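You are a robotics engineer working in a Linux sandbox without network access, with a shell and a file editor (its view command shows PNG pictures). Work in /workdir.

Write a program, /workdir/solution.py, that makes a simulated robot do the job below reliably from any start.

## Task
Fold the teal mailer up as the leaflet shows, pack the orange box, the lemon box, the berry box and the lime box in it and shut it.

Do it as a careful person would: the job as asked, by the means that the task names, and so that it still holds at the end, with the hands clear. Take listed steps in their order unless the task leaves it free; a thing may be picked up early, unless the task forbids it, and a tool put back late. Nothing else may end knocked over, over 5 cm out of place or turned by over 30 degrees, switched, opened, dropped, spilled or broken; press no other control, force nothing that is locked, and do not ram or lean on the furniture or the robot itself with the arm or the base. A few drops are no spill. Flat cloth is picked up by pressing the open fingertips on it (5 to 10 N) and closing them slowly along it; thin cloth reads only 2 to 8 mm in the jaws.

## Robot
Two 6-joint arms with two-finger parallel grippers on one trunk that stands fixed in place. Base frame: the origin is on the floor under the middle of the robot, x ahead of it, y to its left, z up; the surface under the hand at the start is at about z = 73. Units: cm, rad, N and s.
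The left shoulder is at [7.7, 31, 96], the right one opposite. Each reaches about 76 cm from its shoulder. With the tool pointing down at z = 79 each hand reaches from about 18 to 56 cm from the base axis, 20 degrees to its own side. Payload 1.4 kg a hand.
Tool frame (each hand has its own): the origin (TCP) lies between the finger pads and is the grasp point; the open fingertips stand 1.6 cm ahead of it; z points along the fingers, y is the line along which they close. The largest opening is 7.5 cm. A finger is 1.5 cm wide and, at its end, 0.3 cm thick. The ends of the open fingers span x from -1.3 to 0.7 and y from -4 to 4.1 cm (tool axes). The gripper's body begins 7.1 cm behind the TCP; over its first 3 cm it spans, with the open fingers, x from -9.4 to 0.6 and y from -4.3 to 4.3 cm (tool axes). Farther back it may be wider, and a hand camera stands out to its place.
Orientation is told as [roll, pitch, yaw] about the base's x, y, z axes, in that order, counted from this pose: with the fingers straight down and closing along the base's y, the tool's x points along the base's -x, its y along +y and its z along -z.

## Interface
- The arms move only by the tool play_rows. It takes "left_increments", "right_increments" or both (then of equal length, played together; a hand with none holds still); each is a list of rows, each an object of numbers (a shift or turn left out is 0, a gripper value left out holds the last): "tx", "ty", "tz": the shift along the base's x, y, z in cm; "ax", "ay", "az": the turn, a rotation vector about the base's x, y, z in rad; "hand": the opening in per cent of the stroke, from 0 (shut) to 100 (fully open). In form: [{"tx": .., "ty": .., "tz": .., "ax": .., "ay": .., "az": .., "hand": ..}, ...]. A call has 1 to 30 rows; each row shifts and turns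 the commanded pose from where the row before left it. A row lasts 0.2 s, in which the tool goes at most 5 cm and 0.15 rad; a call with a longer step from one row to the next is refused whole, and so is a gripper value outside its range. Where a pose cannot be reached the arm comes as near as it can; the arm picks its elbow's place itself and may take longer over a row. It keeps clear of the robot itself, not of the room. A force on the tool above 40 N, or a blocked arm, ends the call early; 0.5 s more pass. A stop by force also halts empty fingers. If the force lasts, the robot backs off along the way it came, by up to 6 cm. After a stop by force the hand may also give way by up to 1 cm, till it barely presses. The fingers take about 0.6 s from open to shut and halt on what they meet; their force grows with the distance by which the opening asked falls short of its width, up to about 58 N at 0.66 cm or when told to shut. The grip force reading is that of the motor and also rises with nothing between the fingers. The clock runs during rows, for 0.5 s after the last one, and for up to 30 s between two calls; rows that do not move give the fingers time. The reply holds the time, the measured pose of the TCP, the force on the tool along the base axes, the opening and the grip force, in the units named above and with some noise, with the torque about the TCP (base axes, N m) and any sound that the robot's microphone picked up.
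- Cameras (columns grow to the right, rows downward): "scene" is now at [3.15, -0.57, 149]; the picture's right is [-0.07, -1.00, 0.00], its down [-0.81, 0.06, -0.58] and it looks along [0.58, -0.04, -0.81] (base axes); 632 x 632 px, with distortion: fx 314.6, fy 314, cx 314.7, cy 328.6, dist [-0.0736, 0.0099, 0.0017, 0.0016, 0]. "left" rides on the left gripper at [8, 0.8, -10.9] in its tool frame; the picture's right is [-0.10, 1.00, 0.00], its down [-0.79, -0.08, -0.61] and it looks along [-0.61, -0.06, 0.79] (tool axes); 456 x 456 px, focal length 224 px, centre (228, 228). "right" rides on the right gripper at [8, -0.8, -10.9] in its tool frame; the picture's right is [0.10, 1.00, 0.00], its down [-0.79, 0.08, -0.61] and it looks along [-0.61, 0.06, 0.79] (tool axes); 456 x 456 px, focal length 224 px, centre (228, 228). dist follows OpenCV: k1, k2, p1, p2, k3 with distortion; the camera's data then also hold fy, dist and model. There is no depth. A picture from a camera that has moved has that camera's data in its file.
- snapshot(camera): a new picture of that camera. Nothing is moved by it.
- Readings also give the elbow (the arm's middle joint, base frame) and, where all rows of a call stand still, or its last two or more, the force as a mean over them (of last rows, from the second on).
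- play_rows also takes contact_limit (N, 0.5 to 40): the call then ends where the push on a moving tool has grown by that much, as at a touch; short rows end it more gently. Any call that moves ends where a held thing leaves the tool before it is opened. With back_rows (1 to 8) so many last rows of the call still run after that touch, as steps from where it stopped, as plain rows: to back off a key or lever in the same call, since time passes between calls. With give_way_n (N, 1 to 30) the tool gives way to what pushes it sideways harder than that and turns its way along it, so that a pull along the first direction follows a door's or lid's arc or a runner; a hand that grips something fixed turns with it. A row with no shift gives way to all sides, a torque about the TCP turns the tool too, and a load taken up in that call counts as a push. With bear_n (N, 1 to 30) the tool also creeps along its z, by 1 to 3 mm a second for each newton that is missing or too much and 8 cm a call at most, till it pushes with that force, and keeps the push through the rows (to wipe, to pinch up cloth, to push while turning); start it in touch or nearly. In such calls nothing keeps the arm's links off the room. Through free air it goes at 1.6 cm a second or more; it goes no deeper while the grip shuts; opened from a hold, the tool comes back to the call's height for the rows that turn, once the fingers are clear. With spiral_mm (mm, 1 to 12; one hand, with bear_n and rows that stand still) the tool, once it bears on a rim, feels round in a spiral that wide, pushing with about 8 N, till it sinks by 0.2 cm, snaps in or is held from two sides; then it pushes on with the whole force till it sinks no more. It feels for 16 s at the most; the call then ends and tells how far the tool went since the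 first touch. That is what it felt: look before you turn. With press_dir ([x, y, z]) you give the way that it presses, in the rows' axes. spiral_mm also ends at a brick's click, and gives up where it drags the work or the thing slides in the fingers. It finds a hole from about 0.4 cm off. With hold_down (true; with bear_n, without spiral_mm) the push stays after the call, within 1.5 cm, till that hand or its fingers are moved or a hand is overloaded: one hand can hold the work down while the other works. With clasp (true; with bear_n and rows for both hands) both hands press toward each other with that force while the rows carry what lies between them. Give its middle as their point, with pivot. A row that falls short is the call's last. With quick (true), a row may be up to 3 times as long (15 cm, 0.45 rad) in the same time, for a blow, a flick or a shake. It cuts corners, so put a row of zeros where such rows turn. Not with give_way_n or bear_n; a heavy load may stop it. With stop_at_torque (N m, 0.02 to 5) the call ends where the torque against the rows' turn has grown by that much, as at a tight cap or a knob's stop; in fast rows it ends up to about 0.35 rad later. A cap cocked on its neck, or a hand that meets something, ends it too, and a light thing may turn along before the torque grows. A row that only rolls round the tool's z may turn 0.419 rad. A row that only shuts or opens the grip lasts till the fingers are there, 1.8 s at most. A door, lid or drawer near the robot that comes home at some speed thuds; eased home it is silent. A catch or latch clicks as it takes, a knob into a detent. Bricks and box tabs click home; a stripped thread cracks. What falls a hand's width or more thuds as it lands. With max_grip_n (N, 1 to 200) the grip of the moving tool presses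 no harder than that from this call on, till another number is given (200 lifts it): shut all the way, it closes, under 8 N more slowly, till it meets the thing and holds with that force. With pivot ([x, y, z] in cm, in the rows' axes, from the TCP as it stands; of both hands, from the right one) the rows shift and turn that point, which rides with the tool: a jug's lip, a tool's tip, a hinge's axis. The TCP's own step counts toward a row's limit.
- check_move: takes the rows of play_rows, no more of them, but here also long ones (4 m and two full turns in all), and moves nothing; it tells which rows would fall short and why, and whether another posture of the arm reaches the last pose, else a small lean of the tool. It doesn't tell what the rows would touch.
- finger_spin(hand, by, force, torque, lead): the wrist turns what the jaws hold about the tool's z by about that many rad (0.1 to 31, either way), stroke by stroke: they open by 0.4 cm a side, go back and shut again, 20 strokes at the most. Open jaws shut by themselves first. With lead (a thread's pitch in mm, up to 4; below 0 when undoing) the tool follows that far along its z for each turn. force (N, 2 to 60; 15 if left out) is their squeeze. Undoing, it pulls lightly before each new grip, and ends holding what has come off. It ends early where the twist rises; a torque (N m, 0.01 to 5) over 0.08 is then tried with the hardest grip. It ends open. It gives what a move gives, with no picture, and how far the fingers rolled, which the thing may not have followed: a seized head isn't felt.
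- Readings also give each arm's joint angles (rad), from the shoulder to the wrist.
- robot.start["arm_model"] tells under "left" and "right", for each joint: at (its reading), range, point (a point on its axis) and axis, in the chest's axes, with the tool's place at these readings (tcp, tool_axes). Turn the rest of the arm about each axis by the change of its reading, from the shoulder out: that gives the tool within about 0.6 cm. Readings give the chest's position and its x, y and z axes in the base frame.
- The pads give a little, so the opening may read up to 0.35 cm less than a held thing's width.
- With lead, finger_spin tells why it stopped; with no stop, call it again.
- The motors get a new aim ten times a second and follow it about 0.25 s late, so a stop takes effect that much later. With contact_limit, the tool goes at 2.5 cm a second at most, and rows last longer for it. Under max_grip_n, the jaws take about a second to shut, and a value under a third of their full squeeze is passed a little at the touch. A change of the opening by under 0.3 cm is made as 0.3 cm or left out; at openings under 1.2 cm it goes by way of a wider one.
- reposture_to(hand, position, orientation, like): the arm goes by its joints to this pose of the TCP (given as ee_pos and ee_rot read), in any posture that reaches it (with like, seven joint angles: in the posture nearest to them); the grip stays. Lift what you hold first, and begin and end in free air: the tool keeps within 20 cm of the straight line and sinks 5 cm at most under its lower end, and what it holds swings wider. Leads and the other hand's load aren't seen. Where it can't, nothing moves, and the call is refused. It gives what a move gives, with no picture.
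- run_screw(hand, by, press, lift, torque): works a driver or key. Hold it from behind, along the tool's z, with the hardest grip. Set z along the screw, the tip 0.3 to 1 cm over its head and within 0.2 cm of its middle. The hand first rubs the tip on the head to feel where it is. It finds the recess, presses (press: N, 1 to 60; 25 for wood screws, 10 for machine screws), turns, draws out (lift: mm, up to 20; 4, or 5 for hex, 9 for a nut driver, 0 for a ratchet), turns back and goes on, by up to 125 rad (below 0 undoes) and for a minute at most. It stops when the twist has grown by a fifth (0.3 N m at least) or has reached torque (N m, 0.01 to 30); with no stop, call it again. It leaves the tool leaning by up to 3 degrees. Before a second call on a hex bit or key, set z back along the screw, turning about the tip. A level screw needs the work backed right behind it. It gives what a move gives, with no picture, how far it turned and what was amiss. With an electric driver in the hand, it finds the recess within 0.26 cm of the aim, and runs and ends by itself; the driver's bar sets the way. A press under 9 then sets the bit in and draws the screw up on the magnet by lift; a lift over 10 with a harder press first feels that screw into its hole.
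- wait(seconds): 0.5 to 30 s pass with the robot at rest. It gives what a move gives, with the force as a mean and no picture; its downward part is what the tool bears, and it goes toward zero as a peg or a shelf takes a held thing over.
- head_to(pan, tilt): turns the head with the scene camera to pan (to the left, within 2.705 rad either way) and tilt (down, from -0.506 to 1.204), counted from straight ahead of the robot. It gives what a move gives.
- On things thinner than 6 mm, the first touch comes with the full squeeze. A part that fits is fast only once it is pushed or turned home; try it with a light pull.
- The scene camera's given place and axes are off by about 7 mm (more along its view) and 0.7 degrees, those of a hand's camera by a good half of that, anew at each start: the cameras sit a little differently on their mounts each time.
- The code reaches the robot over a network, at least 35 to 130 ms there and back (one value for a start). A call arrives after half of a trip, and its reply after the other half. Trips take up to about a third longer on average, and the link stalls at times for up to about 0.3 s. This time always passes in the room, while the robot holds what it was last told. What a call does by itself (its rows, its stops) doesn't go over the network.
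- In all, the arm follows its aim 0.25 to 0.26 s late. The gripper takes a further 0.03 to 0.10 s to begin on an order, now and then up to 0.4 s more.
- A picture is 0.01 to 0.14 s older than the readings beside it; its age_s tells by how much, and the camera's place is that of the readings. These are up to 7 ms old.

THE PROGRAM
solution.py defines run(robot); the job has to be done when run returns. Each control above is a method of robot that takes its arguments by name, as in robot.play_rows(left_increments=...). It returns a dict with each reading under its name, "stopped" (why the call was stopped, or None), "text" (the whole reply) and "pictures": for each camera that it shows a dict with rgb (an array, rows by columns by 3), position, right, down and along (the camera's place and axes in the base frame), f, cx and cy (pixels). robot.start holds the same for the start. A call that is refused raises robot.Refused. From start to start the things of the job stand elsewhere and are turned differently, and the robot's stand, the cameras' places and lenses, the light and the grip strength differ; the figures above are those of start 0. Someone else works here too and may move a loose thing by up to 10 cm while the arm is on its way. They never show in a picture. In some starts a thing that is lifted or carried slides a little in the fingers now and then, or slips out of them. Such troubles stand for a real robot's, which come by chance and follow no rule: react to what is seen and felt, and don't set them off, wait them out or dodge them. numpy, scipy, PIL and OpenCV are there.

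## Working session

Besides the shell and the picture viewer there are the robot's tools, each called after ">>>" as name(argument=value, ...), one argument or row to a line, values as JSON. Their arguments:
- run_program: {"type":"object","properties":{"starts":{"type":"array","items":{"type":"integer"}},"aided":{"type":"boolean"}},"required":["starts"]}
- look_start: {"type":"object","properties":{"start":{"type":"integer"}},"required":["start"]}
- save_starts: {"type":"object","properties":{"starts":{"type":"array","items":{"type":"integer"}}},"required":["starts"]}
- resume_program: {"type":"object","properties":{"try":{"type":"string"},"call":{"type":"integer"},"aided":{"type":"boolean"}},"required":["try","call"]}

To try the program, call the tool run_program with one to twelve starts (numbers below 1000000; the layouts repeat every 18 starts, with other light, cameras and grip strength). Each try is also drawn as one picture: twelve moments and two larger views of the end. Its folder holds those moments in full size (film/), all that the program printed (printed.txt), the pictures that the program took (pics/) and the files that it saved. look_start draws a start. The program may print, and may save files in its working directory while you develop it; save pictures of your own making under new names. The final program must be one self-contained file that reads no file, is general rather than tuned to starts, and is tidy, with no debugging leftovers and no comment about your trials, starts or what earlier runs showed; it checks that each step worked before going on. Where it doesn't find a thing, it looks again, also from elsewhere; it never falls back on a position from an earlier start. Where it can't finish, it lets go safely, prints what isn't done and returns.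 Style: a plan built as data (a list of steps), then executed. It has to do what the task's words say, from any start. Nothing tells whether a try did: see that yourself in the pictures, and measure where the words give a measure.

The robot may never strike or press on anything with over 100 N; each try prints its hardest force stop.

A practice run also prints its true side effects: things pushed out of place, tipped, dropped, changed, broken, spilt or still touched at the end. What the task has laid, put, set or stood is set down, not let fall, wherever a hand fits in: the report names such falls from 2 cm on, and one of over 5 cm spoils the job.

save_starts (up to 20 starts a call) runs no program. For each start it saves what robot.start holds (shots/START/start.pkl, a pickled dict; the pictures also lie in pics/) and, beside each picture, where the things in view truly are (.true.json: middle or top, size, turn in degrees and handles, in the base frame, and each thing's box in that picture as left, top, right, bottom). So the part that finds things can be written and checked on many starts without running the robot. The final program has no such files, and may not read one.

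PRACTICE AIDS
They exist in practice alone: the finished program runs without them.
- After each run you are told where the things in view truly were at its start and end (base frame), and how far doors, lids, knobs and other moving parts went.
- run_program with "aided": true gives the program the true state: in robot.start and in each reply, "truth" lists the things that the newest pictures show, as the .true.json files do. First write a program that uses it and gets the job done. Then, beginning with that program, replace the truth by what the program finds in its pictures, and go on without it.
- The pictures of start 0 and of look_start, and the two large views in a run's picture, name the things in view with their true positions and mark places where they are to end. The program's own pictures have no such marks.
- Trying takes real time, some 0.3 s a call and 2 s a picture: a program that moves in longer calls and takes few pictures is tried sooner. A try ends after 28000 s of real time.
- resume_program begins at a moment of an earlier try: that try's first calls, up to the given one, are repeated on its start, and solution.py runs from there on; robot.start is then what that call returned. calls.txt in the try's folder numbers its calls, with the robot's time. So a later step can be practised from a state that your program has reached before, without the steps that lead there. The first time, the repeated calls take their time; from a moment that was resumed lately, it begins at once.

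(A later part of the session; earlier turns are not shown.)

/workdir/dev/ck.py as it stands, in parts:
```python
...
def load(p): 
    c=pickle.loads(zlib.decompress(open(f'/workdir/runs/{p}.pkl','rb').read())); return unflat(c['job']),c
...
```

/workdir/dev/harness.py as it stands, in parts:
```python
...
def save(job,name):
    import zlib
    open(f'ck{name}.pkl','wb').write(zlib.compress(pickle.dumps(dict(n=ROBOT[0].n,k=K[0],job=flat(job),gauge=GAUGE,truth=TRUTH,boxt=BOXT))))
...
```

>>> run_program(
  starts=[110,111,112,113,114,115,116,117,118,119],
)

```text
start 110: the program ran to its end; ended at 1463 s after 771 calls; force stops 0; side effects: none; picture: runs/184_start110/film.png
truly, at the start (base frame, cm): teal mailer middle [41.1, 15.0, 73.1], turned -100.0 degrees; orange box middle [40.6, 33.1, 74.1], turned -78.0 degrees; teal mailer inside top [41.5, 14.9, 73.2], turned -100.0 degrees; lemon box middle [56.2, -17.9, 73.9], turned -141.0 degrees; berry box middle [54.0, 40.4, 73.9], turned -19.0 degrees; lime box middle [45.2, -16.0, 73.9], turned -7.0 degrees; teal mailer right front ear middle [32.3, 6.2, 73.1], turned to 0.0 degrees (shut 90.0, open 0.0); teal mailer right inner wall middle [38.4, -1.0, 73.1], turned to -0.0 degrees (shut 90.0, open 0.0); teal mailer right wall top middle [38.8, 1.6, 73.1], turned to -0.0 degrees (shut 90.0, open 0.0); teal mailer right outer wall middle [39.3, 4.3, 73.1], turned to 0.0 degrees (shut 90.0, open 0.0); teal mailer left front ear middle [35.7, 26.2, 73.1], turned to -0.0 degrees (shut 90.0, open 0.0); teal mailer front wall middle [33.8, 16.2, 73.1], turned to 0.0 degrees (shut 90.0, open 0.0); teal mailer right back ear middle [46.5, 3.8, 73.1], turned to 0.0 degrees (shut 90.0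, open 0.0); teal mailer left outer wall middle [42.9, 25.6, 73.1], turned to -0.0 degrees (shut 90.0, open 0.0); teal mailer left wall top middle [43.4, 28.3, 73.1], turned to -0.0 degrees (shut 90.0, open 0.0); teal mailer left inner wall middle [43.8, 30.9, 73.1], turned to 0.0 degrees (shut 90.0, open 0.0)
truly, at the end (base frame, cm): flask cup middle [47.5, -55.0, 89.6], turned -90.0 degrees; cracked liner middle [49.5, -39.0, 81.7], turned 90.0 degrees; flask casing middle [47.5, -55.0, 80.5], turned -90.0 degrees; teal mailer left wall top middle [42.9, 10.6, 78.1], turned to 92.7 degrees (shut 90.0, open 0.0); domed thumb nut middle [55.0, 57.0, 75.0], turned 90.0 degrees; ring burr middle [43.5, 68.5, 74.3], turned -120.0 degrees; teal mailer left outer wall middle [42.9, 10.8, 75.6], turned to 89.5 degrees (shut 90.0, open 0.0); teal mailer left inner wall middle [42.9, 10.3, 75.6], turned to 86.5 degrees (shut 90.0, open 0.0); parts board middle [55.0, 60.0, 74.1], turned -90.0 degrees; teal mailer right wall top middle [43.1, -5.6, 78.1], turned to 91.9 degrees (shut 90.0, open 0.0)
truly, parts that move: teal mailer right front ear turns from 90 (shut) to 0 (open) degrees: 0 at the start, -27.5 to 155.2 on the way, 89.4 at the end; teal mailer right inner wall turns from 90 (shut) to 0 (open) degrees: -0 at the start, -0 to 107.2 on the way, 87.3 at the end; teal mailer right wall top turns from 90 (shut) to 0 (open) degrees: -0 at the start, -0.1 to 102.1 on the way, 91.9 at the end; teal mailer right outer wall turns from 90 (shut) to 0 (open) degrees: 0 at the start, -0.2 to 90.6 on the way, 89.5 at the end; teal mailer left front ear turns from 90 (shut) to 0 (open) degrees: -0 at the start, -27.2 to 151.5 on the way, 89.4 at the end; teal mailer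 front wall turns from 90 (shut) to 0 (open) degrees: 0 at the start, 0 to 148.6 on the way, 89.1 at the end; teal mailer right back ear turns from 90 (shut) to 0 (open) degrees: 0 at the start, -6.6 to 144.4 on the way, 89.4 at the end; teal mailer left outer wall turns from 90 (shut) to 0 (open) degrees: -0 at the start, -2.5 to 90.5 on the way, 89.5 at the end
pack the berry box: the box is not in the jaws

start 111: the program ran to its end; ended at 1428 s after 766 calls; force stops 0; side effects: none; picture: runs/184_start111/film.png
truly, at the start (base frame, cm): teal mailer middle [43.3, -1.9, 73.1], turned -56.0 degrees; orange box middle [56.4, 30.5, 73.9], turned -11.0 degrees; teal mailer inside top [43.6, -1.7, 73.2], turned -56.0 degrees; lemon box middle [47.3, -26.7, 73.9], turned -168.0 degrees; berry box middle [69.2, 22.3, 73.9], turned 143.0 degrees; lime box middle [60.7, -21.5, 73.9], turned -82.0 degrees; teal mailer front wall middle [37.2, -6.0, 73.1], turned to 0.0 degrees (shut 90.0, open 0.0); teal mailer left inner wall middle [34.2, 11.5, 73.1], turned to -0.0 degrees (shut 90.0, open 0.0); teal mailer left wall top middle [35.7, 9.3, 73.1], turned to -0.0 degrees (shut 90.0, open 0.0); teal mailer left front ear middle [31.6, 2.5, 73.1], turned to -0.0 degrees (shut 90.0, open 0.0); teal mailer left outer wall middle [37.2, 7.1, 73.1], turned to -0.0 degrees (shut 90.0, open 0.0); teal mailer right front ear middle [43.0, -14.3, 73.1], turned to -0.0 degrees (shut 90.0, open 0.0); teal mailer left back ear middle [43.6, 10.6, 73.1], turned to 0.0 degrees (shut 90.0, open 0.0); teal mailer left lid wing middle [50.4, 14.1, 73.1], turned to 0.0 degrees (shut 90.0, open 0.0); teal mailer right outer wall middle [49.3, -10.8,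 73.1], turned to -0.0 degrees (shut 90.0, open 0.0); teal mailer right wall top middle [50.8, -13.1, 73.1], turned to -0.0 degrees (shut 90.0, open 0.0)
truly, at the end (base frame, cm): flask cup middle [52.5, -60.0, 89.6], turned -90.0 degrees; cracked liner middle [54.5, -44.0, 81.7], turned 90.0 degrees; flask casing middle [52.5, -60.0, 80.5], turned -90.0 degrees; mill crank middle [54.0, 55.3, 76.1], turned -90.0 degrees; teal mailer left wall top middle [42.7, 9.7, 78.1], turned to 88.1 degrees (shut 90.0, open 0.0); teal mailer left outer wall middle [42.7, 9.9, 75.6], turned to 89.5 degrees (shut 90.0, open 0.0); teal mailer left inner wall middle [42.7, 9.4, 75.7], turned to 91.1 degrees (shut 90.0, open 0.0); domed thumb nut middle [60.0, 52.0, 75.0], turned 90.0 degrees; teal mailer right wall top middle [42.0, -6.5, 78.1], turned to 89.7 degrees (shut 90.0, open 0.0)
truly, parts that move: teal mailer front wall turns from 90 (shut) to 0 (open) degrees: 0 at the start, 0 to 147.7 on the way, 89.1 at the end; teal mailer left inner wall turns from 90 (shut) to 0 (open) degrees: -0 at the start, -0 to 108.8 on the way, 91.1 at the end; teal mailer left wall top turns from 90 (shut) to 0 (open) degrees: -0 at the start, -0.8 to 102.4 on the way, 88.1 at the end; teal mailer left front ear turns from 90 (shut) to 0 (open) degrees: -0 at the start, -24.6 to 152.3 on the way, 89.4 at the end; teal mailer left outer wall turns from 90 (shut) to 0 (open) degrees: -0 at the start, -1.8 to 90.5 on the way, 89.5 at the end; teal mailer right front ear turns from 90 (shut) to 0 (open) degrees: -0 at the start, -25 to 149.1 on the way, 89.4 at the end; teal mailer left back ear turns from 90 (shut) to 0 (open) degrees: 0 at the start, -8.8 to 141.1 on the way, 89.4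 at the end; teal mailer left lid wing turns from 90 (shut) to 0 (open) degrees: 0 at the start, 0 to 142.2 on the way, 88.8 at the end
move the boxes aside: the box is not in the jaws

start 112: the program ran to its end; ended at 1399 s after 755 calls; force stops 0; side effects: none; picture: runs/184_start112/film.png
truly, at the start (base frame, cm): teal mailer middle [41.3, -4.6, 73.1], turned -123.0 degrees; orange box middle [55.4, 28.7, 73.9], turned 22.0 degrees; teal mailer inside top [41.6, -4.9, 73.2], turned -123.0 degrees; lemon box middle [58.5, -27.0, 73.9], turned -8.0 degrees; berry box middle [67.8, 20.0, 73.9], turned -137.0 degrees; lime box middle [64.4, -16.7, 74.0], turned -178.0 degrees; teal mailer left front ear middle [40.8, 7.8, 73.1], turned to -0.0 degrees (shut 90.0, open 0.0); teal mailer front wall middle [35.1, -0.6, 73.1], turned to -0.0 degrees (shut 90.0, open 0.0); teal mailer right inner wall middle [32.4, -18.2, 73.1], turned to -0.0 degrees (shut 90.0, open 0.0); teal mailer right wall top middle [33.9, -16.0, 73.1], turned to -0.0 degrees (shut 90.0, open 0.0); teal mailer right front ear middle [29.7, -9.2, 73.1], turned to -0.0 degrees (shut 90.0, open 0.0); teal mailer right outer wall middle [35.4, -13.7, 73.1], turned to -0.0 degrees (shut 90.0, open 0.0); teal mailer left outer wall middle [47.2, 4.4, 73.1], turned to -0.0 degrees (shut 90.0, open 0.0); teal mailer left wall top middle [48.7, 6.7, 73.1], turned to 0.0 degrees (shut 90.0, open 0.0); teal mailer left inner wall middle [50.1, 8.9, 73.1], turned to 0.0 degrees (shut 90.0, open 0.0); teal mailer right back ear middle [41.8, -17.1, 73.1], turned to 0.0 degrees (shut 90.0, open 0.0)
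truly, at the end (base frame, cm): flask cup middle [52.5, -60.0, 89.6], turned -90.0 degrees; cracked liner middle [54.5, -44.0, 81.7], turned 90.0 degrees; flask casing middle [52.5, -60.0, 80.5], turned -90.0 degrees; mill crank middle [54.0, 55.3, 76.1], turned -90.0 degrees; teal mailer left wall top middle [41.3, 10.0, 78.1], turned to 91.6 degrees (shut 90.0, open 0.0); ring burr middle [48.5, 63.5, 74.3], turned -120.0 degrees; teal mailer left outer wall middle [41.3, 10.3, 75.6], turned to 89.5 degrees (shut 90.0, open 0.0); teal mailer left inner wall middle [41.3, 9.8, 75.7], turned to 87.5 degrees (shut 90.0, open 0.0); domed thumb nut middle [60.0, 52.0, 75.0], turned 90.0 degrees; teal mailer right wall top middle [41.3, -6.1, 78.1], turned to 93.0 degrees (shut 90.0, open 0.0)
truly, parts that move: teal mailer left front ear turns from 90 (shut) to 0 (open) degrees: -0 at the start, -27.7 to 154.2 on the way, 89.4 at the end; teal mailer front wall turns from 90 (shut) to 0 (open) degrees: -0 at the start, -0 to 149 on the way, 89.1 at the end; teal mailer right inner wall turns from 90 (shut) to 0 (open) degrees: -0 at the start, -0 to 109 on the way, 86.1 at the end; teal mailer right wall top turns from 90 (shut) to 0 (open) degrees: -0 at the start, -0.1 to 103 on the way, 93 at the end; teal mailer right front ear turns from 90 (shut) to 0 (open) degrees: -0 at the start, -27.7 to 156.9 on the way, 89.4 at the end; teal mailer right outer wall turns from 90 (shut) to 0 (open) degrees: -0 at the start, -0.2 to 90.6 on the way, 89.5 at the end; teal mailer left outer wall turns from 90 (shut) to 0 (open) degrees: -0 at the start, -2.2 to 90.5 on the way, 89.5 at the end; teal mailer left wall top turns from 90 (shut) to 0 (open) degrees: 0 at the start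, -1.4 to 101.6 on the way, 91.6 at the end
lift the right front ear's edge: a pose was out of reach
lift the right side's edge: a move was cut short: stopped in row 4 (right hand): the held thing left the tool; the commanded pose is now the measured one
move the boxes aside: the box is not in the jaws

start 113: the program ran to its end; ended at 1385 s after 752 calls; force stops 0; side effects: none; picture: runs/184_start113/film.png
truly, at the start (base frame, cm): teal mailer middle [37.2, 0.6, 73.1], turned -57.0 degrees; orange box middle [46.4, 32.7, 73.9], turned 145.0 degrees; teal mailer inside top [37.6, 0.8, 73.2], turned -57.0 degrees; lemon box middle [54.5, -17.8, 73.9], turned -93.0 degrees; berry box middle [61.9, 18.7, 73.9], turned -51.0 degrees; lime box middle [52.3, -29.8, 73.9], turned 125.0 degrees; flask cup middle [47.5, -60.0, 89.6], turned -90.0 degrees; cracked liner middle [49.5, -44.0, 81.7], turned 90.0 degrees; flask casing middle [47.5, -60.0, 80.5], turned -90.0 degrees; mill crank middle [49.0, 55.3, 76.1], turned -90.0 degrees; ring burr middle [43.5, 63.5, 74.3], turned -120.0 degrees; domed thumb nut middle [55.0, 52.0, 75.0], turned 90.0 degrees; setting wheel middle [55.0, 58.3, 74.4], turned 90.0 degrees; parts board middle [55.0, 55.0, 74.1], turned -90.0 degrees; mill spindle middle [61.0, 58.5, 80.0], turned 90.0 degrees; teal mailer right front ear middle [36.6, -11.8, 73.1], turned to -0.0 degrees (shut 90.0, open 0.0)
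truly, at the end (base frame, cm): flask cup middle [47.5, -60.0, 89.6], turned -90.0 degrees; cracked liner middle [49.5, -44.0, 81.7], turned 90.0 degrees; flask casing middle [47.5, -60.0, 80.5], turned -90.0 degrees; mill crank middle [49.0, 55.3, 76.1], turned -90.0 degrees; ring burr middle [43.5, 63.5, 74.3], turned -120.0 degrees; domed thumb nut middle [55.0, 52.0, 75.0], turned 90.0 degrees; teal mailer left wall top middle [41.4, 9.6, 78.1], turned to 92.4 degrees (shut 90.0, open 0.0); parts board middle [55.0, 55.0, 74.1], turned -90.0 degrees; setting wheel middle [55.0, 58.3, 74.4], turned 90.0 degrees; teal mailer left outer wall middle [41.4, 9.8, 75.6], turned to 89.5 degrees (shut 90.0, open 0.0); teal mailer left inner wall middle [41.4, 9.3, 75.7], turned to 86.8 degrees (shut 90.0, open 0.0); teal mailer right wall top middle [41.4, -6.5, 78.1], turned to 92.7 degrees (shut 90.0, open 0.0); mill spindle middle [61.0, 58.5, 80.0], turned 90.0 degrees; cone burr middle [61.0, 52.0, 75.1], turned 90.0 degrees
truly, parts that move: teal mailer right front ear turns from 90 (shut) to 0 (open) degrees: -0 at the start, -26.2 to 150.7 on the way, 89.4 at the end; teal mailer left inner wall turns from 90 (shut) to 0 (open) degrees: -0 at the start, -0 to 107.9 on the way, 86.8 at the end; teal mailer left wall top turns from 90 (shut) to 0 (open) degrees: -0 at the start, -0.6 to 103.5 on the way, 92.4 at the end; teal mailer left back ear turns from 90 (shut) to 0 (open) degrees: 0 at the start, -8.4 to 144.4 on the way, 89.4 at the end; teal mailer left lid wing turns from 90 (shut) to 0 (open) degrees: 0 at the start, 0 to 133.2 on the way, 88.8 at the end; teal mailer left outer wall turns from 90 (shut) to 0 (open) degrees: -0 at the start, -3.1 to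 90.5 on the way, 89.5 at the end; teal mailer front wall turns from 90 (shut) to 0 (open) degrees: 0 at the start, 0 to 148.1 on the way, 89.1 at the end; teal mailer back wall turns from 90 (shut) to 0 (open) degrees: -0 at the start, -0.2 to 144.6 on the way, 90.6 at the end
lift the left side's edge: a move was cut short: stopped in row 4 (left hand): the held thing left the tool; the commanded pose is now the measured one

start 114: the program ran to its end; ended at 1530 s after 817 calls; force stops 0; side effects: none; picture: runs/184_start114/film.png
truly, at the start (base frame, cm): teal mailer middle [33.7, -12.1, 73.1], turned -125.0 degrees; orange box middle [38.4, 22.9, 73.9], turned 16.0 degrees; teal mailer inside top [34.0, -12.3, 73.2], turned -125.0 degrees; lemon box middle [35.7, -34.9, 73.9], turned 110.0 degrees; berry box middle [59.0, 20.3, 73.9], turned 101.0 degrees; lime box middle [51.1, -29.2, 74.1], turned 41.0 degrees; teal mailer right back ear middle [33.8, -24.6, 73.1], turned to 0.0 degrees (shut 90.0, open 0.0); teal mailer right outer wall middle [27.5, -21.0, 73.1], turned to 0.0 degrees (shut 90.0, open 0.0); teal mailer right wall top middle [25.9, -23.2, 73.1], turned to -0.0 degrees (shut 90.0, open 0.0); teal mailer left front ear middle [33.6, 0.3, 73.1], turned to -0.0 degrees (shut 90.0, open 0.0); teal mailer right inner wall middle [24.4, -25.4, 73.1], turned to -0.0 degrees (shut 90.0, open 0.0); teal mailer right lid wing middle [40.5, -28.2, 73.1], turned to 0.0 degrees (shut 90.0, open 0.0); teal mailer back wall middle [39.7, -16.4, 73.1], turned to -0.0 degrees (shut 90.0, open 0.0); teal mailer left inner wall middle [43.0, 1.1, 73.1], turned to -0.0 degrees (shut 90.0, open 0.0); teal mailer left wall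 top middle [41.4, -1.0, 73.1], turned to -0.0 degrees (shut 90.0, open 0.0); teal mailer right front ear middle [21.9, -16.3, 73.1], turned to 0.0 degrees (shut 90.0, open 0.0)
truly, at the end (base frame, cm): cracked liner middle [39.5, -49.0, 81.7], turned 90.0 degrees; flask cup middle [37.5, -65.0, 89.6], turned -90.0 degrees; mill crank middle [39.0, 50.3, 76.1], turned -90.0 degrees; domed thumb nut middle [45.0, 47.0, 75.0], turned 90.0 degrees; ring burr middle [33.5, 58.5, 74.3], turned -120.0 degrees; parts board middle [45.0, 50.0, 74.1], turned -90.0 degrees; flask casing middle [37.5, -65.0, 80.5], turned -90.0 degrees; setting wheel middle [45.0, 53.3, 74.4], turned 90.0 degrees; mill spindle middle [51.0, 53.5, 80.0], turned 90.0 degrees; cone burr middle [51.0, 47.0, 75.1], turned 90.0 degrees; teal mailer right wall top middle [43.5, -8.7, 78.1], turned to 89.3 degrees (shut 90.0, open 0.0); teal mailer left wall top middle [42.8, 7.5, 78.1], turned to 90.5 degrees (shut 90.0, open 0.0); mill body middle [47.0, 70.0, 76.5], turned -90.0 degrees; teal mailer right outer wall middle [43.5, -8.9, 75.6], turned to 89.5 degrees (shut 90.0, open 0.0); teal mailer left outer wall middle [42.7, 7.7, 75.6], turned to 89.5 degrees (shut 90.0, open 0.0); teal mailer right inner wall middle [43.5, -8.4, 75.7], turned to 89.8 degrees (shut 90.0, open 0.0)
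truly, parts that move: teal mailer right back ear turns from 90 (shut) to 0 (open) degrees: 0 at the start, -7.5 to 143.3 on the way, 89.4 at the end; teal mailer right outer wall turns from 90 (shut) to 0 (open) degrees: 0 at the start, -0.2 to 90.6 on the way, 89.5 at the end; teal mailer right wall top turns from 90 (shut) to 0 (open) degrees: -0 at the start, -0.2 to 102.4 on the way, 89.3 at the end; teal mailer left front ear turns from 90 (shut) to 0 (open) degrees: -0 at the start, -27.8 to 152.7 on the way, 89.4 at the end; teal mailer right inner wall turns from 90 (shut) to 0 (open) degrees: -0 at the start, -0 to 109.4 on the way, 89.8 at the end; teal mailer right lid wing turns from 90 (shut) to 0 (open) degrees: 0 at the start, -20.1 to 151.9 on the way, 89.5 at the end; teal mailer back wall turns from 90 (shut) to 0 (open) degrees: -0 at the start, -0.3 to 144.2 on the way, 90.1 at the end; teal mailer left inner wall turns from 90 (shut) to 0 (open) degrees: -0 at the start, -0 to 108.2 on the way, 88.7 at the end
lift the right side's edge: a move was cut short: stopped in row 4 (right hand): the held thing left the tool; the commanded pose is now the measured one

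start 115: the program ran to its end; ended at 1478 s after 821 calls; force stops 0; side effects: none; picture: runs/184_start115/film.png
truly, at the start (base frame, cm): teal mailer middle [36.0, -8.8, 73.1], turned -61.0 degrees; orange box middle [50.0, 10.5, 74.0], turned 128.0 degrees; teal mailer inside top [36.3, -8.6, 73.2], turned -61.0 degrees; lemon box middle [37.3, -39.4, 73.9], turned -88.0 degrees; berry box middle [36.0, 17.2, 73.9], turned -20.0 degrees; lime box middle [51.9, -27.5, 73.9], turned 174.0 degrees; teal mailer right front ear middle [34.5, -21.2, 73.1], turned to -0.0 degrees (shut 90.0, open 0.0); teal mailer right inner wall middle [43.8, -23.0, 73.1], turned to -0.0 degrees (shut 90.0, open 0.0); teal mailer right wall top middle [42.5, -20.7, 73.1], turned to -0.0 degrees (shut 90.0, open 0.0); teal mailer right outer wall middle [41.2, -18.3, 73.1], turned to -0.0 degrees (shut 90.0, open 0.0); teal mailer left inner wall middle [28.2, 5.4, 73.1], turned to 0.0 degrees (shut 90.0, open 0.0); teal mailer left wall top middle [29.4, 3.0, 73.1], turned to 0.0 degrees (shut 90.0, open 0.0); teal mailer left outer wall middle [30.8, 0.6, 73.1], turned to 0.0 degrees (shut 90.0, open 0.0); teal mailer left front ear middle [24.7, -3.4, 73.1], turned to -0.0 degrees (shut 90.0, open 0.0); teal mailer left back ear middle [37.4, 3.5, 73.1], turned to 0.0 degrees (shut 90.0, open 0.0); teal mailer right back ear middle [47.2, -14.2, 73.1], turned to 0.0 degrees (shut 90.0, open 0.0)
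truly, at the end (base frame, cm): teal mailer middle [40.8, -5.7, 73.1], turned -87.0 degrees; lemon box middle [41.3, -3.8, 74.1], turned 3.0 degrees; berry box middle [41.5, -7.0, 74.1], turned 3.0 degrees; lime box middle [41.5, -10.7, 74.1], turned -178.0 degrees; cracked liner middle [44.5, -54.0, 81.7], turned 90.0 degrees; mill crank middle [44.0, 45.3, 76.1], turned -90.0 degrees; ring burr middle [38.5, 53.5, 74.3], turned -120.0 degrees; flask cup middle [42.5, -70.0, 89.6], turned -90.0 degrees; domed thumb nut middle [50.0, 42.0, 75.0], turned 90.0 degrees; setting wheel middle [50.0, 48.3, 74.4], turned 90.0 degrees; parts board middle [50.0, 45.0, 74.1], turned -90.0 degrees; mill spindle middle [56.0, 48.5, 80.0], turned 90.0 degrees; teal mailer right lid wing middle [40.8, -13.0, 79.4], turned to 94.1 degrees (shut 90.0, open 0.0); teal mailer right wall top middle [41.2, -13.8, 78.1], turned to 88.5 degrees (shut 90.0, open 0.0); flask casing middle [42.5, -70.0, 80.5], turned -90.0 degrees; cone burr middle [56.0, 42.0, 75.1], turned 90.0 degrees
truly, parts that move: teal mailer right front ear turns from 90 (shut) to 0 (open) degrees: -0 at the start, -57 to 148.1 on the way, 89.4 at the end; teal mailer right inner wall turns from 90 (shut) to 0 (open) degrees: -0 at the start, -0 to 107.7 on the way, 90.7 at the end; teal mailer right wall top turns from 90 (shut) to 0 (open) degrees: -0 at the start, -0.1 to 97.6 on the way, 88.5 at the end; teal mailer right outer wall turns from 90 (shut) to 0 (open) degrees: -0 at the start, -0.2 to 92.1 on the way, 89.5 at the end; teal mailer left inner wall turns from 90 (shut) to 0 (open) degrees: 0 at the start, 0 to 104.6 on the way, 86.9 at the end; teal mailer left wall top turns from 90 (shut) to 0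 (open) degrees: 0 at the start, -1.1 to 103 on the way, 92.2 at the end; teal mailer left outer wall turns from 90 (shut) to 0 (open) degrees: 0 at the start, -1.1 to 90.5 on the way, 89.5 at the end; teal mailer left front ear turns from 90 (shut) to 0 (open) degrees: -0 at the start, -57.1 to 157.5 on the way, 89.4 at the end
move the boxes aside: the berry box is not where it was
set the walls upright: a pose was out of reach
Stopped: could not lead the tuck flap in. Not done: lead the tuck flap in; press the lid shut.

start 116: the program ran to its end; ended at 1632 s after 880 calls; force stops 1, the hardest at 40 N; side effects: none; picture: runs/184_start116/film.png
truly, at the start (base frame, cm): teal mailer middle [36.9, 8.8, 73.1], turned -57.0 degrees; orange box middle [42.0, 25.7, 74.1], turned -125.0 degrees; teal mailer inside top [37.2, 9.0, 73.2], turned -57.0 degrees; lemon box middle [47.0, -19.9, 73.9], turned -121.0 degrees; berry box middle [53.1, 21.5, 74.1], turned -150.0 degrees; lime box middle [59.1, -20.2, 73.9], turned 76.0 degrees; flask cup middle [42.5, -60.0, 89.6], turned -90.0 degrees; cracked liner middle [44.5, -44.0, 81.7], turned 90.0 degrees; flask casing middle [42.5, -60.0, 80.5], turned -90.0 degrees; mill crank middle [44.0, 55.3, 76.1], turned -90.0 degrees; ring burr middle [38.5, 63.5, 74.3], turned -120.0 degrees; domed thumb nut middle [50.0, 52.0, 75.0], turned 90.0 degrees; setting wheel middle [50.0, 58.3, 74.4], turned 90.0 degrees; teal mailer left inner wall middle [28.2, 22.5, 73.1], turned to 0.0 degrees (shut 90.0, open 0.0); parts board middle [50.0, 55.0, 74.1], turned -90.0 degrees; mill spindle middle [56.0, 58.5, 80.0], turned 90.0 degrees
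truly, at the end (base frame, cm): cracked liner middle [44.5, -44.0, 81.7], turned 90.0 degrees; flask cup middle [42.5, -60.0, 89.6], turned -90.0 degrees; flask casing middle [42.5, -60.0, 80.5], turned -90.0 degrees; mill crank middle [44.0, 55.3, 76.1], turned -90.0 degrees; domed thumb nut middle [50.0, 52.0, 75.0], turned 90.0 degrees; ring burr middle [38.5, 63.5, 74.3], turned -120.0 degrees; parts board middle [50.0, 55.0, 74.1], turned -90.0 degrees; mill spindle middle [56.0, 58.5, 80.0], turned 90.0 degrees; cone burr middle [56.0, 52.0, 75.1], turned 90.0 degrees; teal mailer left wall top middle [42.7, 9.8, 78.1], turned to 92.2 degrees (shut 90.0, open 0.0); teal mailer left outer wall middle [42.7, 10.0, 75.6], turned to 89.5 degrees (shut 90.0, open 0.0); teal mailer left inner wall middle [42.7, 9.5, 75.7], turned to 86.9 degrees (shut 90.0, open 0.0); teal mailer right wall top middle [42.8, -6.3, 78.1], turned to 90.3 degrees (shut 90.0, open 0.0)
truly, parts that move: teal mailer left inner wall turns from 90 (shut) to 0 (open) degrees: 0 at the start, 0 to 106.9 on the way, 86.9 at the end; teal mailer left wall top turns from 90 (shut) to 0 (open) degrees: 0 at the start, -0.6 to 102.8 on the way, 92.2 at the end; teal mailer left back ear turns from 90 (shut) to 0 (open) degrees: 0.1 at the start, -6.4 to 143.1 on the way, 89.4 at the end; teal mailer left outer wall turns from 90 (shut) to 0 (open) degrees: 0 at the start, -2.4 to 90.5 on the way, 89.5 at the end; teal mailer front wall turns from 90 (shut) to 0 (open) degrees: -0 at the start, -0 to 145.6 on the way, 89.1 at the end; teal mailer back wall turns from 90 (shut) to 0 (open) degrees: -0 at the start, -0.2 to 143.3 on the way, 90.1 at the end; teal mailer right outer wall turns from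 90 (shut) to 0 (open) degrees: -0 at the start, -0.2 to 90.7 on the way, 89.5 at the end; teal mailer right front ear turns from 90 (shut) to 0 (open) degrees: -0 at the start, -19.7 to 150.9 on the way, 89.4 at the end
move the boxes aside: the box is not in the jaws

start 117: the program ran to its end; ended at 1418 s after 732 calls; force stops 0; side effects: none; picture: runs/184_start117/film.png
truly, at the start (base frame, cm): teal mailer middle [28.0, -2.5, 73.1], turned -90.0 degrees; orange box middle [39.0, 30.8, 73.9], turned 124.0 degrees; teal mailer inside top [28.4, -2.5, 73.2], turned -90.0 degrees; lemon box middle [38.3, -18.2, 73.9], turned -162.0 degrees; berry box middle [50.4, 26.1, 73.9], turned -176.0 degrees; lime box middle [52.3, -29.6, 73.9], turned 120.0 degrees; teal mailer right outer wall middle [28.0, -13.3, 73.1], turned to -0.0 degrees (shut 90.0, open 0.0); teal mailer right back ear middle [35.2, -12.6, 73.1], turned to 0.0 degrees (shut 90.0, open 0.0); teal mailer right wall top middle [28.0, -16.0, 73.1], turned to -0.0 degrees (shut 90.0, open 0.0); teal mailer right inner wall middle [28.0, -18.7, 73.1], turned to -0.0 degrees (shut 90.0, open 0.0); teal mailer left inner wall middle [28.1, 13.7, 73.1], turned to -0.0 degrees (shut 90.0, open 0.0); teal mailer left back ear middle [35.3, 7.7, 73.1], turned to 0.0 degrees (shut 90.0, open 0.0); teal mailer back wall middle [35.4, -2.5, 73.1], turned to -0.0 degrees (shut 90.0, open 0.0); teal mailer left wall top middle [28.1, 11.1, 73.1], turned to -0.0 degrees (shut 90.0, open 0.0); teal mailer right front ear middle [20.8, -12.6, 73.1], turned to -0.0 degrees (shut 90.0, open 0.0); teal mailer right lid wing middle [42.9, -11.8, 73.1], turned to 0.0 degrees (shut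 90.0, open 0.0)
truly, at the end (base frame, cm): cracked liner middle [39.5, -49.0, 81.7], turned 90.0 degrees; flask cup middle [37.5, -65.0, 89.6], turned -90.0 degrees; mill crank middle [39.0, 50.3, 76.1], turned -90.0 degrees; domed thumb nut middle [45.0, 47.0, 75.0], turned 90.0 degrees; ring burr middle [33.5, 58.5, 74.3], turned -120.0 degrees; flask casing middle [37.5, -65.0, 80.5], turned -90.0 degrees; parts board middle [45.0, 50.0, 74.1], turned -90.0 degrees; mill spindle middle [51.0, 53.5, 80.0], turned 90.0 degrees; setting wheel middle [45.0, 53.3, 74.4], turned 90.0 degrees; cone burr middle [51.0, 47.0, 75.1], turned 90.0 degrees; teal mailer right wall top middle [43.0, -10.1, 78.1], turned to 91.2 degrees (shut 90.0, open 0.0); teal mailer right outer wall middle [43.0, -10.3, 75.6], turned to 89.5 degrees (shut 90.0, open 0.0); mill body middle [47.0, 70.0, 76.5], turned -90.0 degrees; teal mailer right inner wall middle [43.0, -9.8, 75.7], turned to 88.0 degrees (shut 90.0, open 0.0); teal mailer left wall top middle [42.5, 6.0, 78.1], turned to 87.5 degrees (shut 90.0, open 0.0)
truly, parts that move: teal mailer right outer wall turns from 90 (shut) to 0 (open) degrees: -0 at the start, -0.2 to 90.6 on the way, 89.5 at the end; teal mailer right back ear turns from 90 (shut) to 0 (open) degrees: 0 at the start, -9.1 to 142.7 on the way, 89.4 at the end; teal mailer right wall top turns from 90 (shut) to 0 (open) degrees: -0 at the start, -0.1 to 102.6 on the way, 91.2 at the end; teal mailer right inner wall turns from 90 (shut) to 0 (open) degrees: -0 at the start, -0.1 to 106.3 on the way, 88 at the end; teal mailer left inner wall turns from 90 (shut) to 0 (open) degrees: -0 at the start, -0 to 107 on the way, 91.7 at the end; teal mailer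 left back ear turns from 90 (shut) to 0 (open) degrees: 0 at the start, -9.1 to 143.5 on the way, 89.4 at the end; teal mailer back wall turns from 90 (shut) to 0 (open) degrees: -0 at the start, -0.2 to 144.9 on the way, 90.4 at the end; teal mailer left wall top turns from 90 (shut) to 0 (open) degrees: -0 at the start, -0.6 to 101.4 on the way, 87.5 at the end
lift the left side's edge: a move was cut short: stopped in row 4 (left hand): the held thing left the tool; the commanded pose is now the measured one

start 118: the program ran to its end; ended at 1447 s after 795 calls; force stops 0; side effects: none; picture: runs/184_start118/film.png
truly, at the start (base frame, cm): teal mailer middle [43.1, -2.2, 73.1], turned 40.0 degrees; orange box middle [62.1, 13.2, 73.9], turned -167.0 degrees; teal mailer inside top [42.9, -1.9, 73.2], turned 40.0 degrees; lemon box middle [56.5, -44.8, 73.9], turned 177.0 degrees; berry box middle [67.2, 22.1, 73.9], turned 8.0 degrees; lime box middle [53.9, -30.7, 73.9], turned -55.0 degrees; ring burr middle [43.5, 53.5, 74.3], turned -120.0 degrees; mill crank middle [49.0, 45.3, 76.1], turned -90.0 degrees; setting wheel middle [55.0, 48.3, 74.4], turned 90.0 degrees; domed thumb nut middle [55.0, 42.0, 75.0], turned 90.0 degrees; parts board middle [55.0, 45.0, 74.1], turned -90.0 degrees; mill spindle middle [61.0, 48.5, 80.0], turned 90.0 degrees; cracked liner middle [49.5, -54.0, 81.7], turned 90.0 degrees; flask cup middle [47.5, -70.0, 89.6], turned -90.0 degrees; mill body middle [57.0, 65.0, 76.5], turned -90.0 degrees; cone burr middle [61.0, 42.0, 75.1], turned 90.0 degrees
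truly, at the end (base frame, cm): cracked liner middle [49.5, -54.0, 81.7], turned 90.0 degrees; ring burr middle [43.5, 53.5, 74.3], turned -120.0 degrees; mill crank middle [49.0, 45.3, 76.1], turned -90.0 degrees; flask cup middle [47.5, -70.0, 89.6], turned -90.0 degrees; domed thumb nut middle [55.0, 42.0, 75.0], turned 90.0 degrees; setting wheel middle [55.0, 48.3, 74.4], turned 90.0 degrees; parts board middle [55.0, 45.0, 74.1], turned -90.0 degrees; teal mailer right wall top middle [43.2, -13.0, 78.1], turned to 91.4 degrees (shut 90.0, open 0.0); mill spindle middle [61.0, 48.5, 80.0], turned 90.0 degrees; teal mailer right outer wall middle [43.2, -13.2, 75.6], turned to 89.5 degrees (shut 90.0, open 0.0); flask casing middle [47.5, -70.0, 80.5], turned -90.0 degrees; teal mailer right inner wall middle [43.2, -12.7, 75.7], turned to 87.8 degrees (shut 90.0, open 0.0); cone burr middle [61.0, 42.0, 75.1], turned 90.0 degrees; teal mailer front wall middle [37.6, -5.4, 75.6], turned to 89.1 degrees (shut 90.0, open 0.0)
truly, parts that move: teal mailer tuck flap turns from 90 (shut) to 0 (open) degrees: -0 at the start, -0 to 128.4 on the way, 88.4 at the end; teal mailer right lid wing turns from 90 (shut) to 0 (open) degrees: 0 at the start, -19.4 to 148.5 on the way, 88.8 at the end; teal mailer left inner wall turns from 90 (shut) to 0 (open) degrees: -0 at the start, -0 to 107.4 on the way, 89.5 at the end; teal mailer back wall turns from 90 (shut) to 0 (open) degrees: -0 at the start, -0.2 to 144.6 on the way, 90.1 at the end; teal mailer lid turns from 90 (shut) to 0 (open) degrees: -0 at the start, -36.5 to 91.1 on the way, 91.1 at the end; teal mailer left back ear turns from 90 (shut) to 0 (open) degrees: 0 at the start, -8.4 to 143.6 on the way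, 89.4 at the end; teal mailer left lid wing turns from 90 (shut) to 0 (open) degrees: 0 at the start, 0 to 157.3 on the way, 92.9 at the end; teal mailer right back ear turns from 90 (shut) to 0 (open) degrees: 0 at the start, -8.4 to 146.7 on the way, 89.4 at the end

start 119: the program ran to its end; ended at 1460 s after 769 calls; force stops 0; side effects: none; picture: runs/184_start119/film.png
truly, at the start (base frame, cm): teal mailer middle [28.3, -8.4, 73.1], turned -90.0 degrees; orange box middle [26.4, 13.1, 73.9], turned -13.0 degrees; teal mailer inside top [28.7, -8.3, 73.2], turned -90.0 degrees; lemon box middle [42.1, -37.9, 73.9], turned -35.0 degrees; berry box middle [43.9, 6.7, 74.0], turned 130.0 degrees; lime box middle [25.2, -37.6, 73.9], turned 4.0 degrees; teal mailer left outer wall middle [28.3, 2.4, 73.1], turned to 0.0 degrees (shut 90.0, open 0.0); teal mailer left wall top middle [28.2, 5.2, 73.1], turned to 0.0 degrees (shut 90.0, open 0.0); teal mailer left inner wall middle [28.2, 7.8, 73.1], turned to 0.0 degrees (shut 90.0, open 0.0); teal mailer left front ear middle [21.0, 1.8, 73.1], turned to -0.0 degrees (shut 90.0, open 0.0); teal mailer left back ear middle [35.5, 1.8, 73.1], turned to 0.0 degrees (shut 90.0, open 0.0); teal mailer right inner wall middle [28.3, -24.5, 73.1], turned to -0.0 degrees (shut 90.0, open 0.0); teal mailer right wall top middle [28.3, -21.9, 73.1], turned to -0.0 degrees (shut 90.0, open 0.0); teal mailer right back ear middle [35.5, -18.5, 73.1], turned to 0.0 degrees (shut 90.0, open 0.0); teal mailer front wall middle [20.9, -8.4, 73.1], turned to -0.0 degrees (shut 90.0, open 0.0); teal mailer right outer wall middle [28.3, -19.1, 73.1], turned to -0.0 degrees (shut 90.0, open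 0.0)
truly, at the end (base frame, cm): mill crank middle [39.0, 40.3, 76.1], turned -90.0 degrees; ring burr middle [33.5, 48.5, 74.3], turned -120.0 degrees; cracked liner middle [39.5, -59.0, 81.7], turned 90.0 degrees; domed thumb nut middle [45.0, 37.0, 75.0], turned 90.0 degrees; setting wheel middle [45.0, 43.3, 74.4], turned 90.0 degrees; mill spindle middle [51.0, 43.5, 80.0], turned 90.0 degrees; parts board middle [45.0, 40.0, 74.1], turned -90.0 degrees; cone burr middle [51.0, 37.0, 75.1], turned 90.0 degrees; mill body middle [47.0, 60.0, 76.5], turned -90.0 degrees; flask cup middle [37.5, -75.0, 89.6], turned -90.0 degrees; teal mailer right wall top middle [42.7, -13.3, 78.1], turned to 91.9 degrees (shut 90.0, open 0.0); teal mailer right outer wall middle [42.8, -13.6, 75.6], turned to 89.5 degrees (shut 90.0, open 0.0); teal mailer right inner wall middle [42.7, -13.1, 75.7], turned to 87.3 degrees (shut 90.0, open 0.0); flask casing middle [37.5, -75.0, 80.5], turned -90.0 degrees; grounds drawer middle [38.0, 74.0, 75.0], turned -90.0 degrees; teal mailer front wall middle [37.4, -5.5, 75.6], turned to 89.2 degrees (shut 90.0, open 0.0)
truly, parts that move: teal mailer left outer wall turns from 90 (shut) to 0 (open) degrees: 0 at the start, -0.8 to 90.5 on the way, 89.5 at the end; teal mailer left wall top turns from 90 (shut) to 0 (open) degrees: 0 at the start, -0.7 to 102.8 on the way, 91.2 at the end; teal mailer left inner wall turns from 90 (shut) to 0 (open) degrees: 0 at the start, 0 to 106.4 on the way, 88 at the end; teal mailer left front ear turns from 90 (shut) to 0 (open) degrees: -0 at the start, -27.7 to 156.3 on the way, 89.4 at the end; teal mailer left back ear turns from 90 (shut) to 0 (open) degrees: 0 at the start, -10.3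 to 144.7 on the way, 89.4 at the end; teal mailer right inner wall turns from 90 (shut) to 0 (open) degrees: -0 at the start, -0 to 108.1 on the way, 87.3 at the end; teal mailer right wall top turns from 90 (shut) to 0 (open) degrees: -0 at the start, -0.1 to 102.9 on the way, 91.9 at the end; teal mailer right back ear turns from 90 (shut) to 0 (open) degrees: 0 at the start, -10.3 to 144.8 on the way, 89.4 at the end
lift the right side's edge: a move was cut short: stopped in row 4 (right hand): the held thing left the tool; the commanded pose is now the measured one
```

```bash
cd /workdir; ls runs/184_start110/film runs/184_start110/pics | tail -30; python3 -c "
from PIL import Image
print(Image.open('runs/184_start110/film.png').size)"
```

```text
704_right.json
704_right.png
733_scene.json
733_scene.png
734_left.json
734_left.png
735_right.json
735_right.png
754_scene.json
754_scene.png
755_left.json
755_left.png
756_right.json
756_right.png
762_scene.json
762_scene.png
770_scene.json
770_scene.png
771_left.json
771_left.png
772_right.json
772_right.png
778_scene.json
778_scene.png
804_scene.json
804_scene.png
805_left.json
805_left.png
806_right.json
806_right.png
(1280, 1000)
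```

View /workdir/runs/184_start115/film.png

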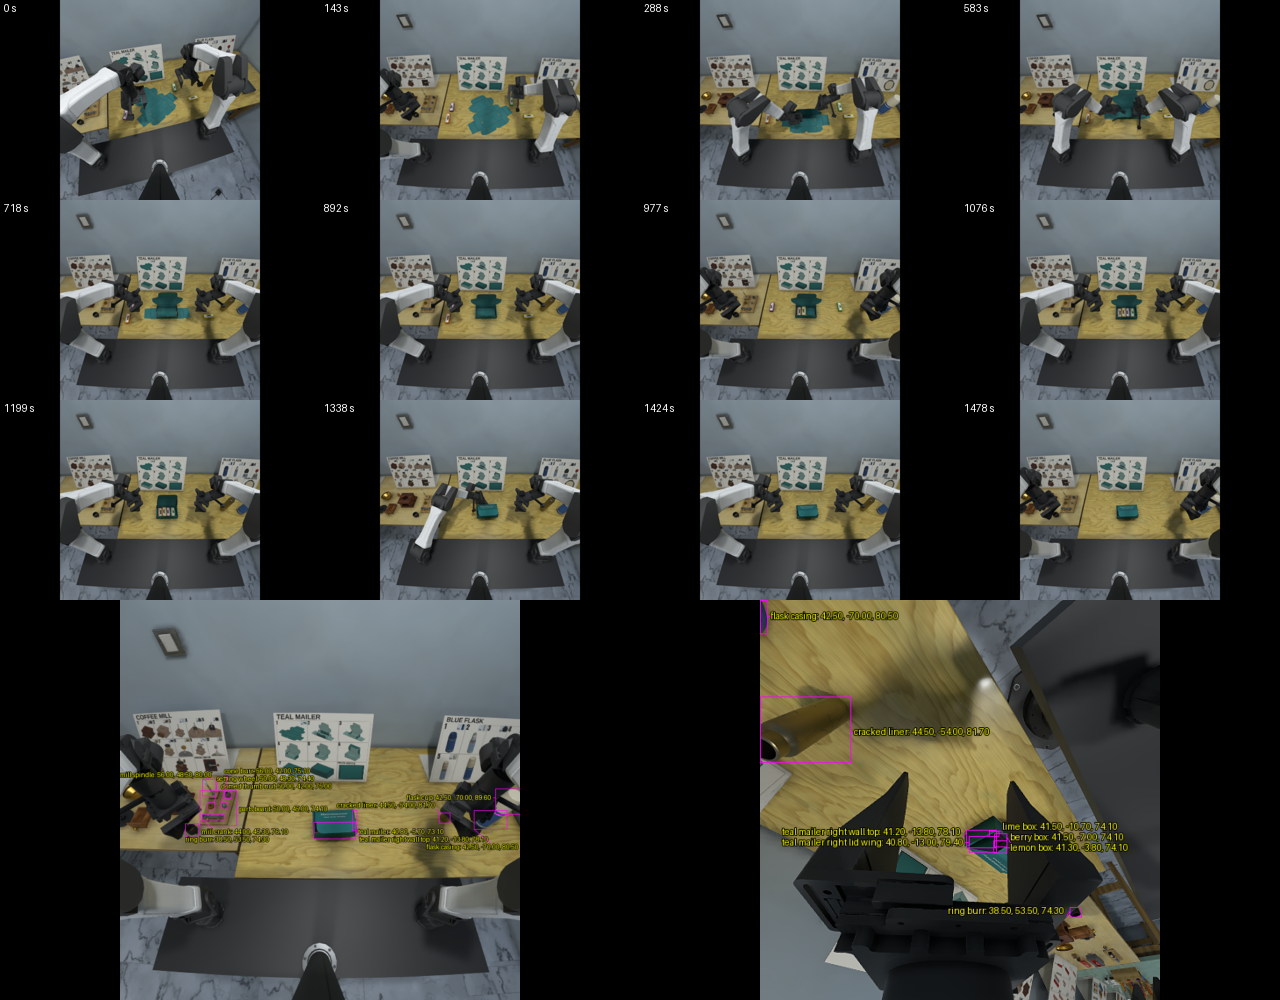

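```bash
cd /workdir && cat > /tmp/ends.py <<'E'
import glob,sys,json,re
from PIL import Image, ImageDraw
import numpy as np
runs=sys.argv[1:]
def crop(f,P,half,size):
    j=json.load(open(f[:-4]+'.json')); im=Image.open(f).convert('RGB')
    d=np.array(P)-j['position']; z=d@np.array(j['along'])
    u=j['cx']+j['f']*(d@np.array(j['right']))/z; v=j['cy']+j['f']*(d@np.array(j['down']))/z
    h=half*j['f']/z
    return im.crop((int(u-h),int(v-h),int(u+h),int(v+h))).resize((size,size),Image.LANCZOS)
S=200
out=Image.new('RGB',(S*6,S*((len(runs)+1)//2)))
for i,r in enumerate(runs):
    for k,c in enumerate(('scene','left','right')):
        fs=sorted(glob.glob(f'runs/{r}/pics/*_{c}.png'),key=lambda f:int(re.findall(r'(\d+)_\w+\.png',f)[0]))
        im=crop(fs[-1],[42,-2,76],17 if c=='scene' else 13,S); ImageDraw.Draw(im).text((2,2),r[-3:]+' '+fs[-1].split('/')[-1],fill='yellow')
        out.paste(im,((i%2*3+k)*S,i//2*S))
out.save('/tmp/g.png')
E
python3 /tmp/ends.py 184_start11{0,1,2,3,4,5,6,7,8,9}; ls runs/184_start115/pics | grep -v json | tail -40 | tr '\n' ' '; cat runs/184_start115/printed.txt
```

```text
598_right.png 599_left.png 610_scene.png 611_left.png 612_right.png 614_scene.png 618_scene.png 625_scene.png 626_left.png 627_right.png 631_scene.png 653_scene.png 654_left.png 655_right.png 682_scene.png 683_left.png 684_right.png 704_scene.png 705_left.png 706_right.png 712_scene.png 720_scene.png 721_left.png 722_right.png 726_scene.png 752_scene.png 753_left.png 754_right.png 760_scene.png 786_scene.png 787_left.png 788_right.png 792_scene.png 818_scene.png 819_left.png 820_right.png 825_scene.png 851_scene.png 852_left.png 853_right.png move the boxes aside: the berry box is not where it was
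set the walls upright: a pose was out of reach
Stopped: could not lead the tuck flap in. Not done: lead the tuck flap in; press the lid shut.
```

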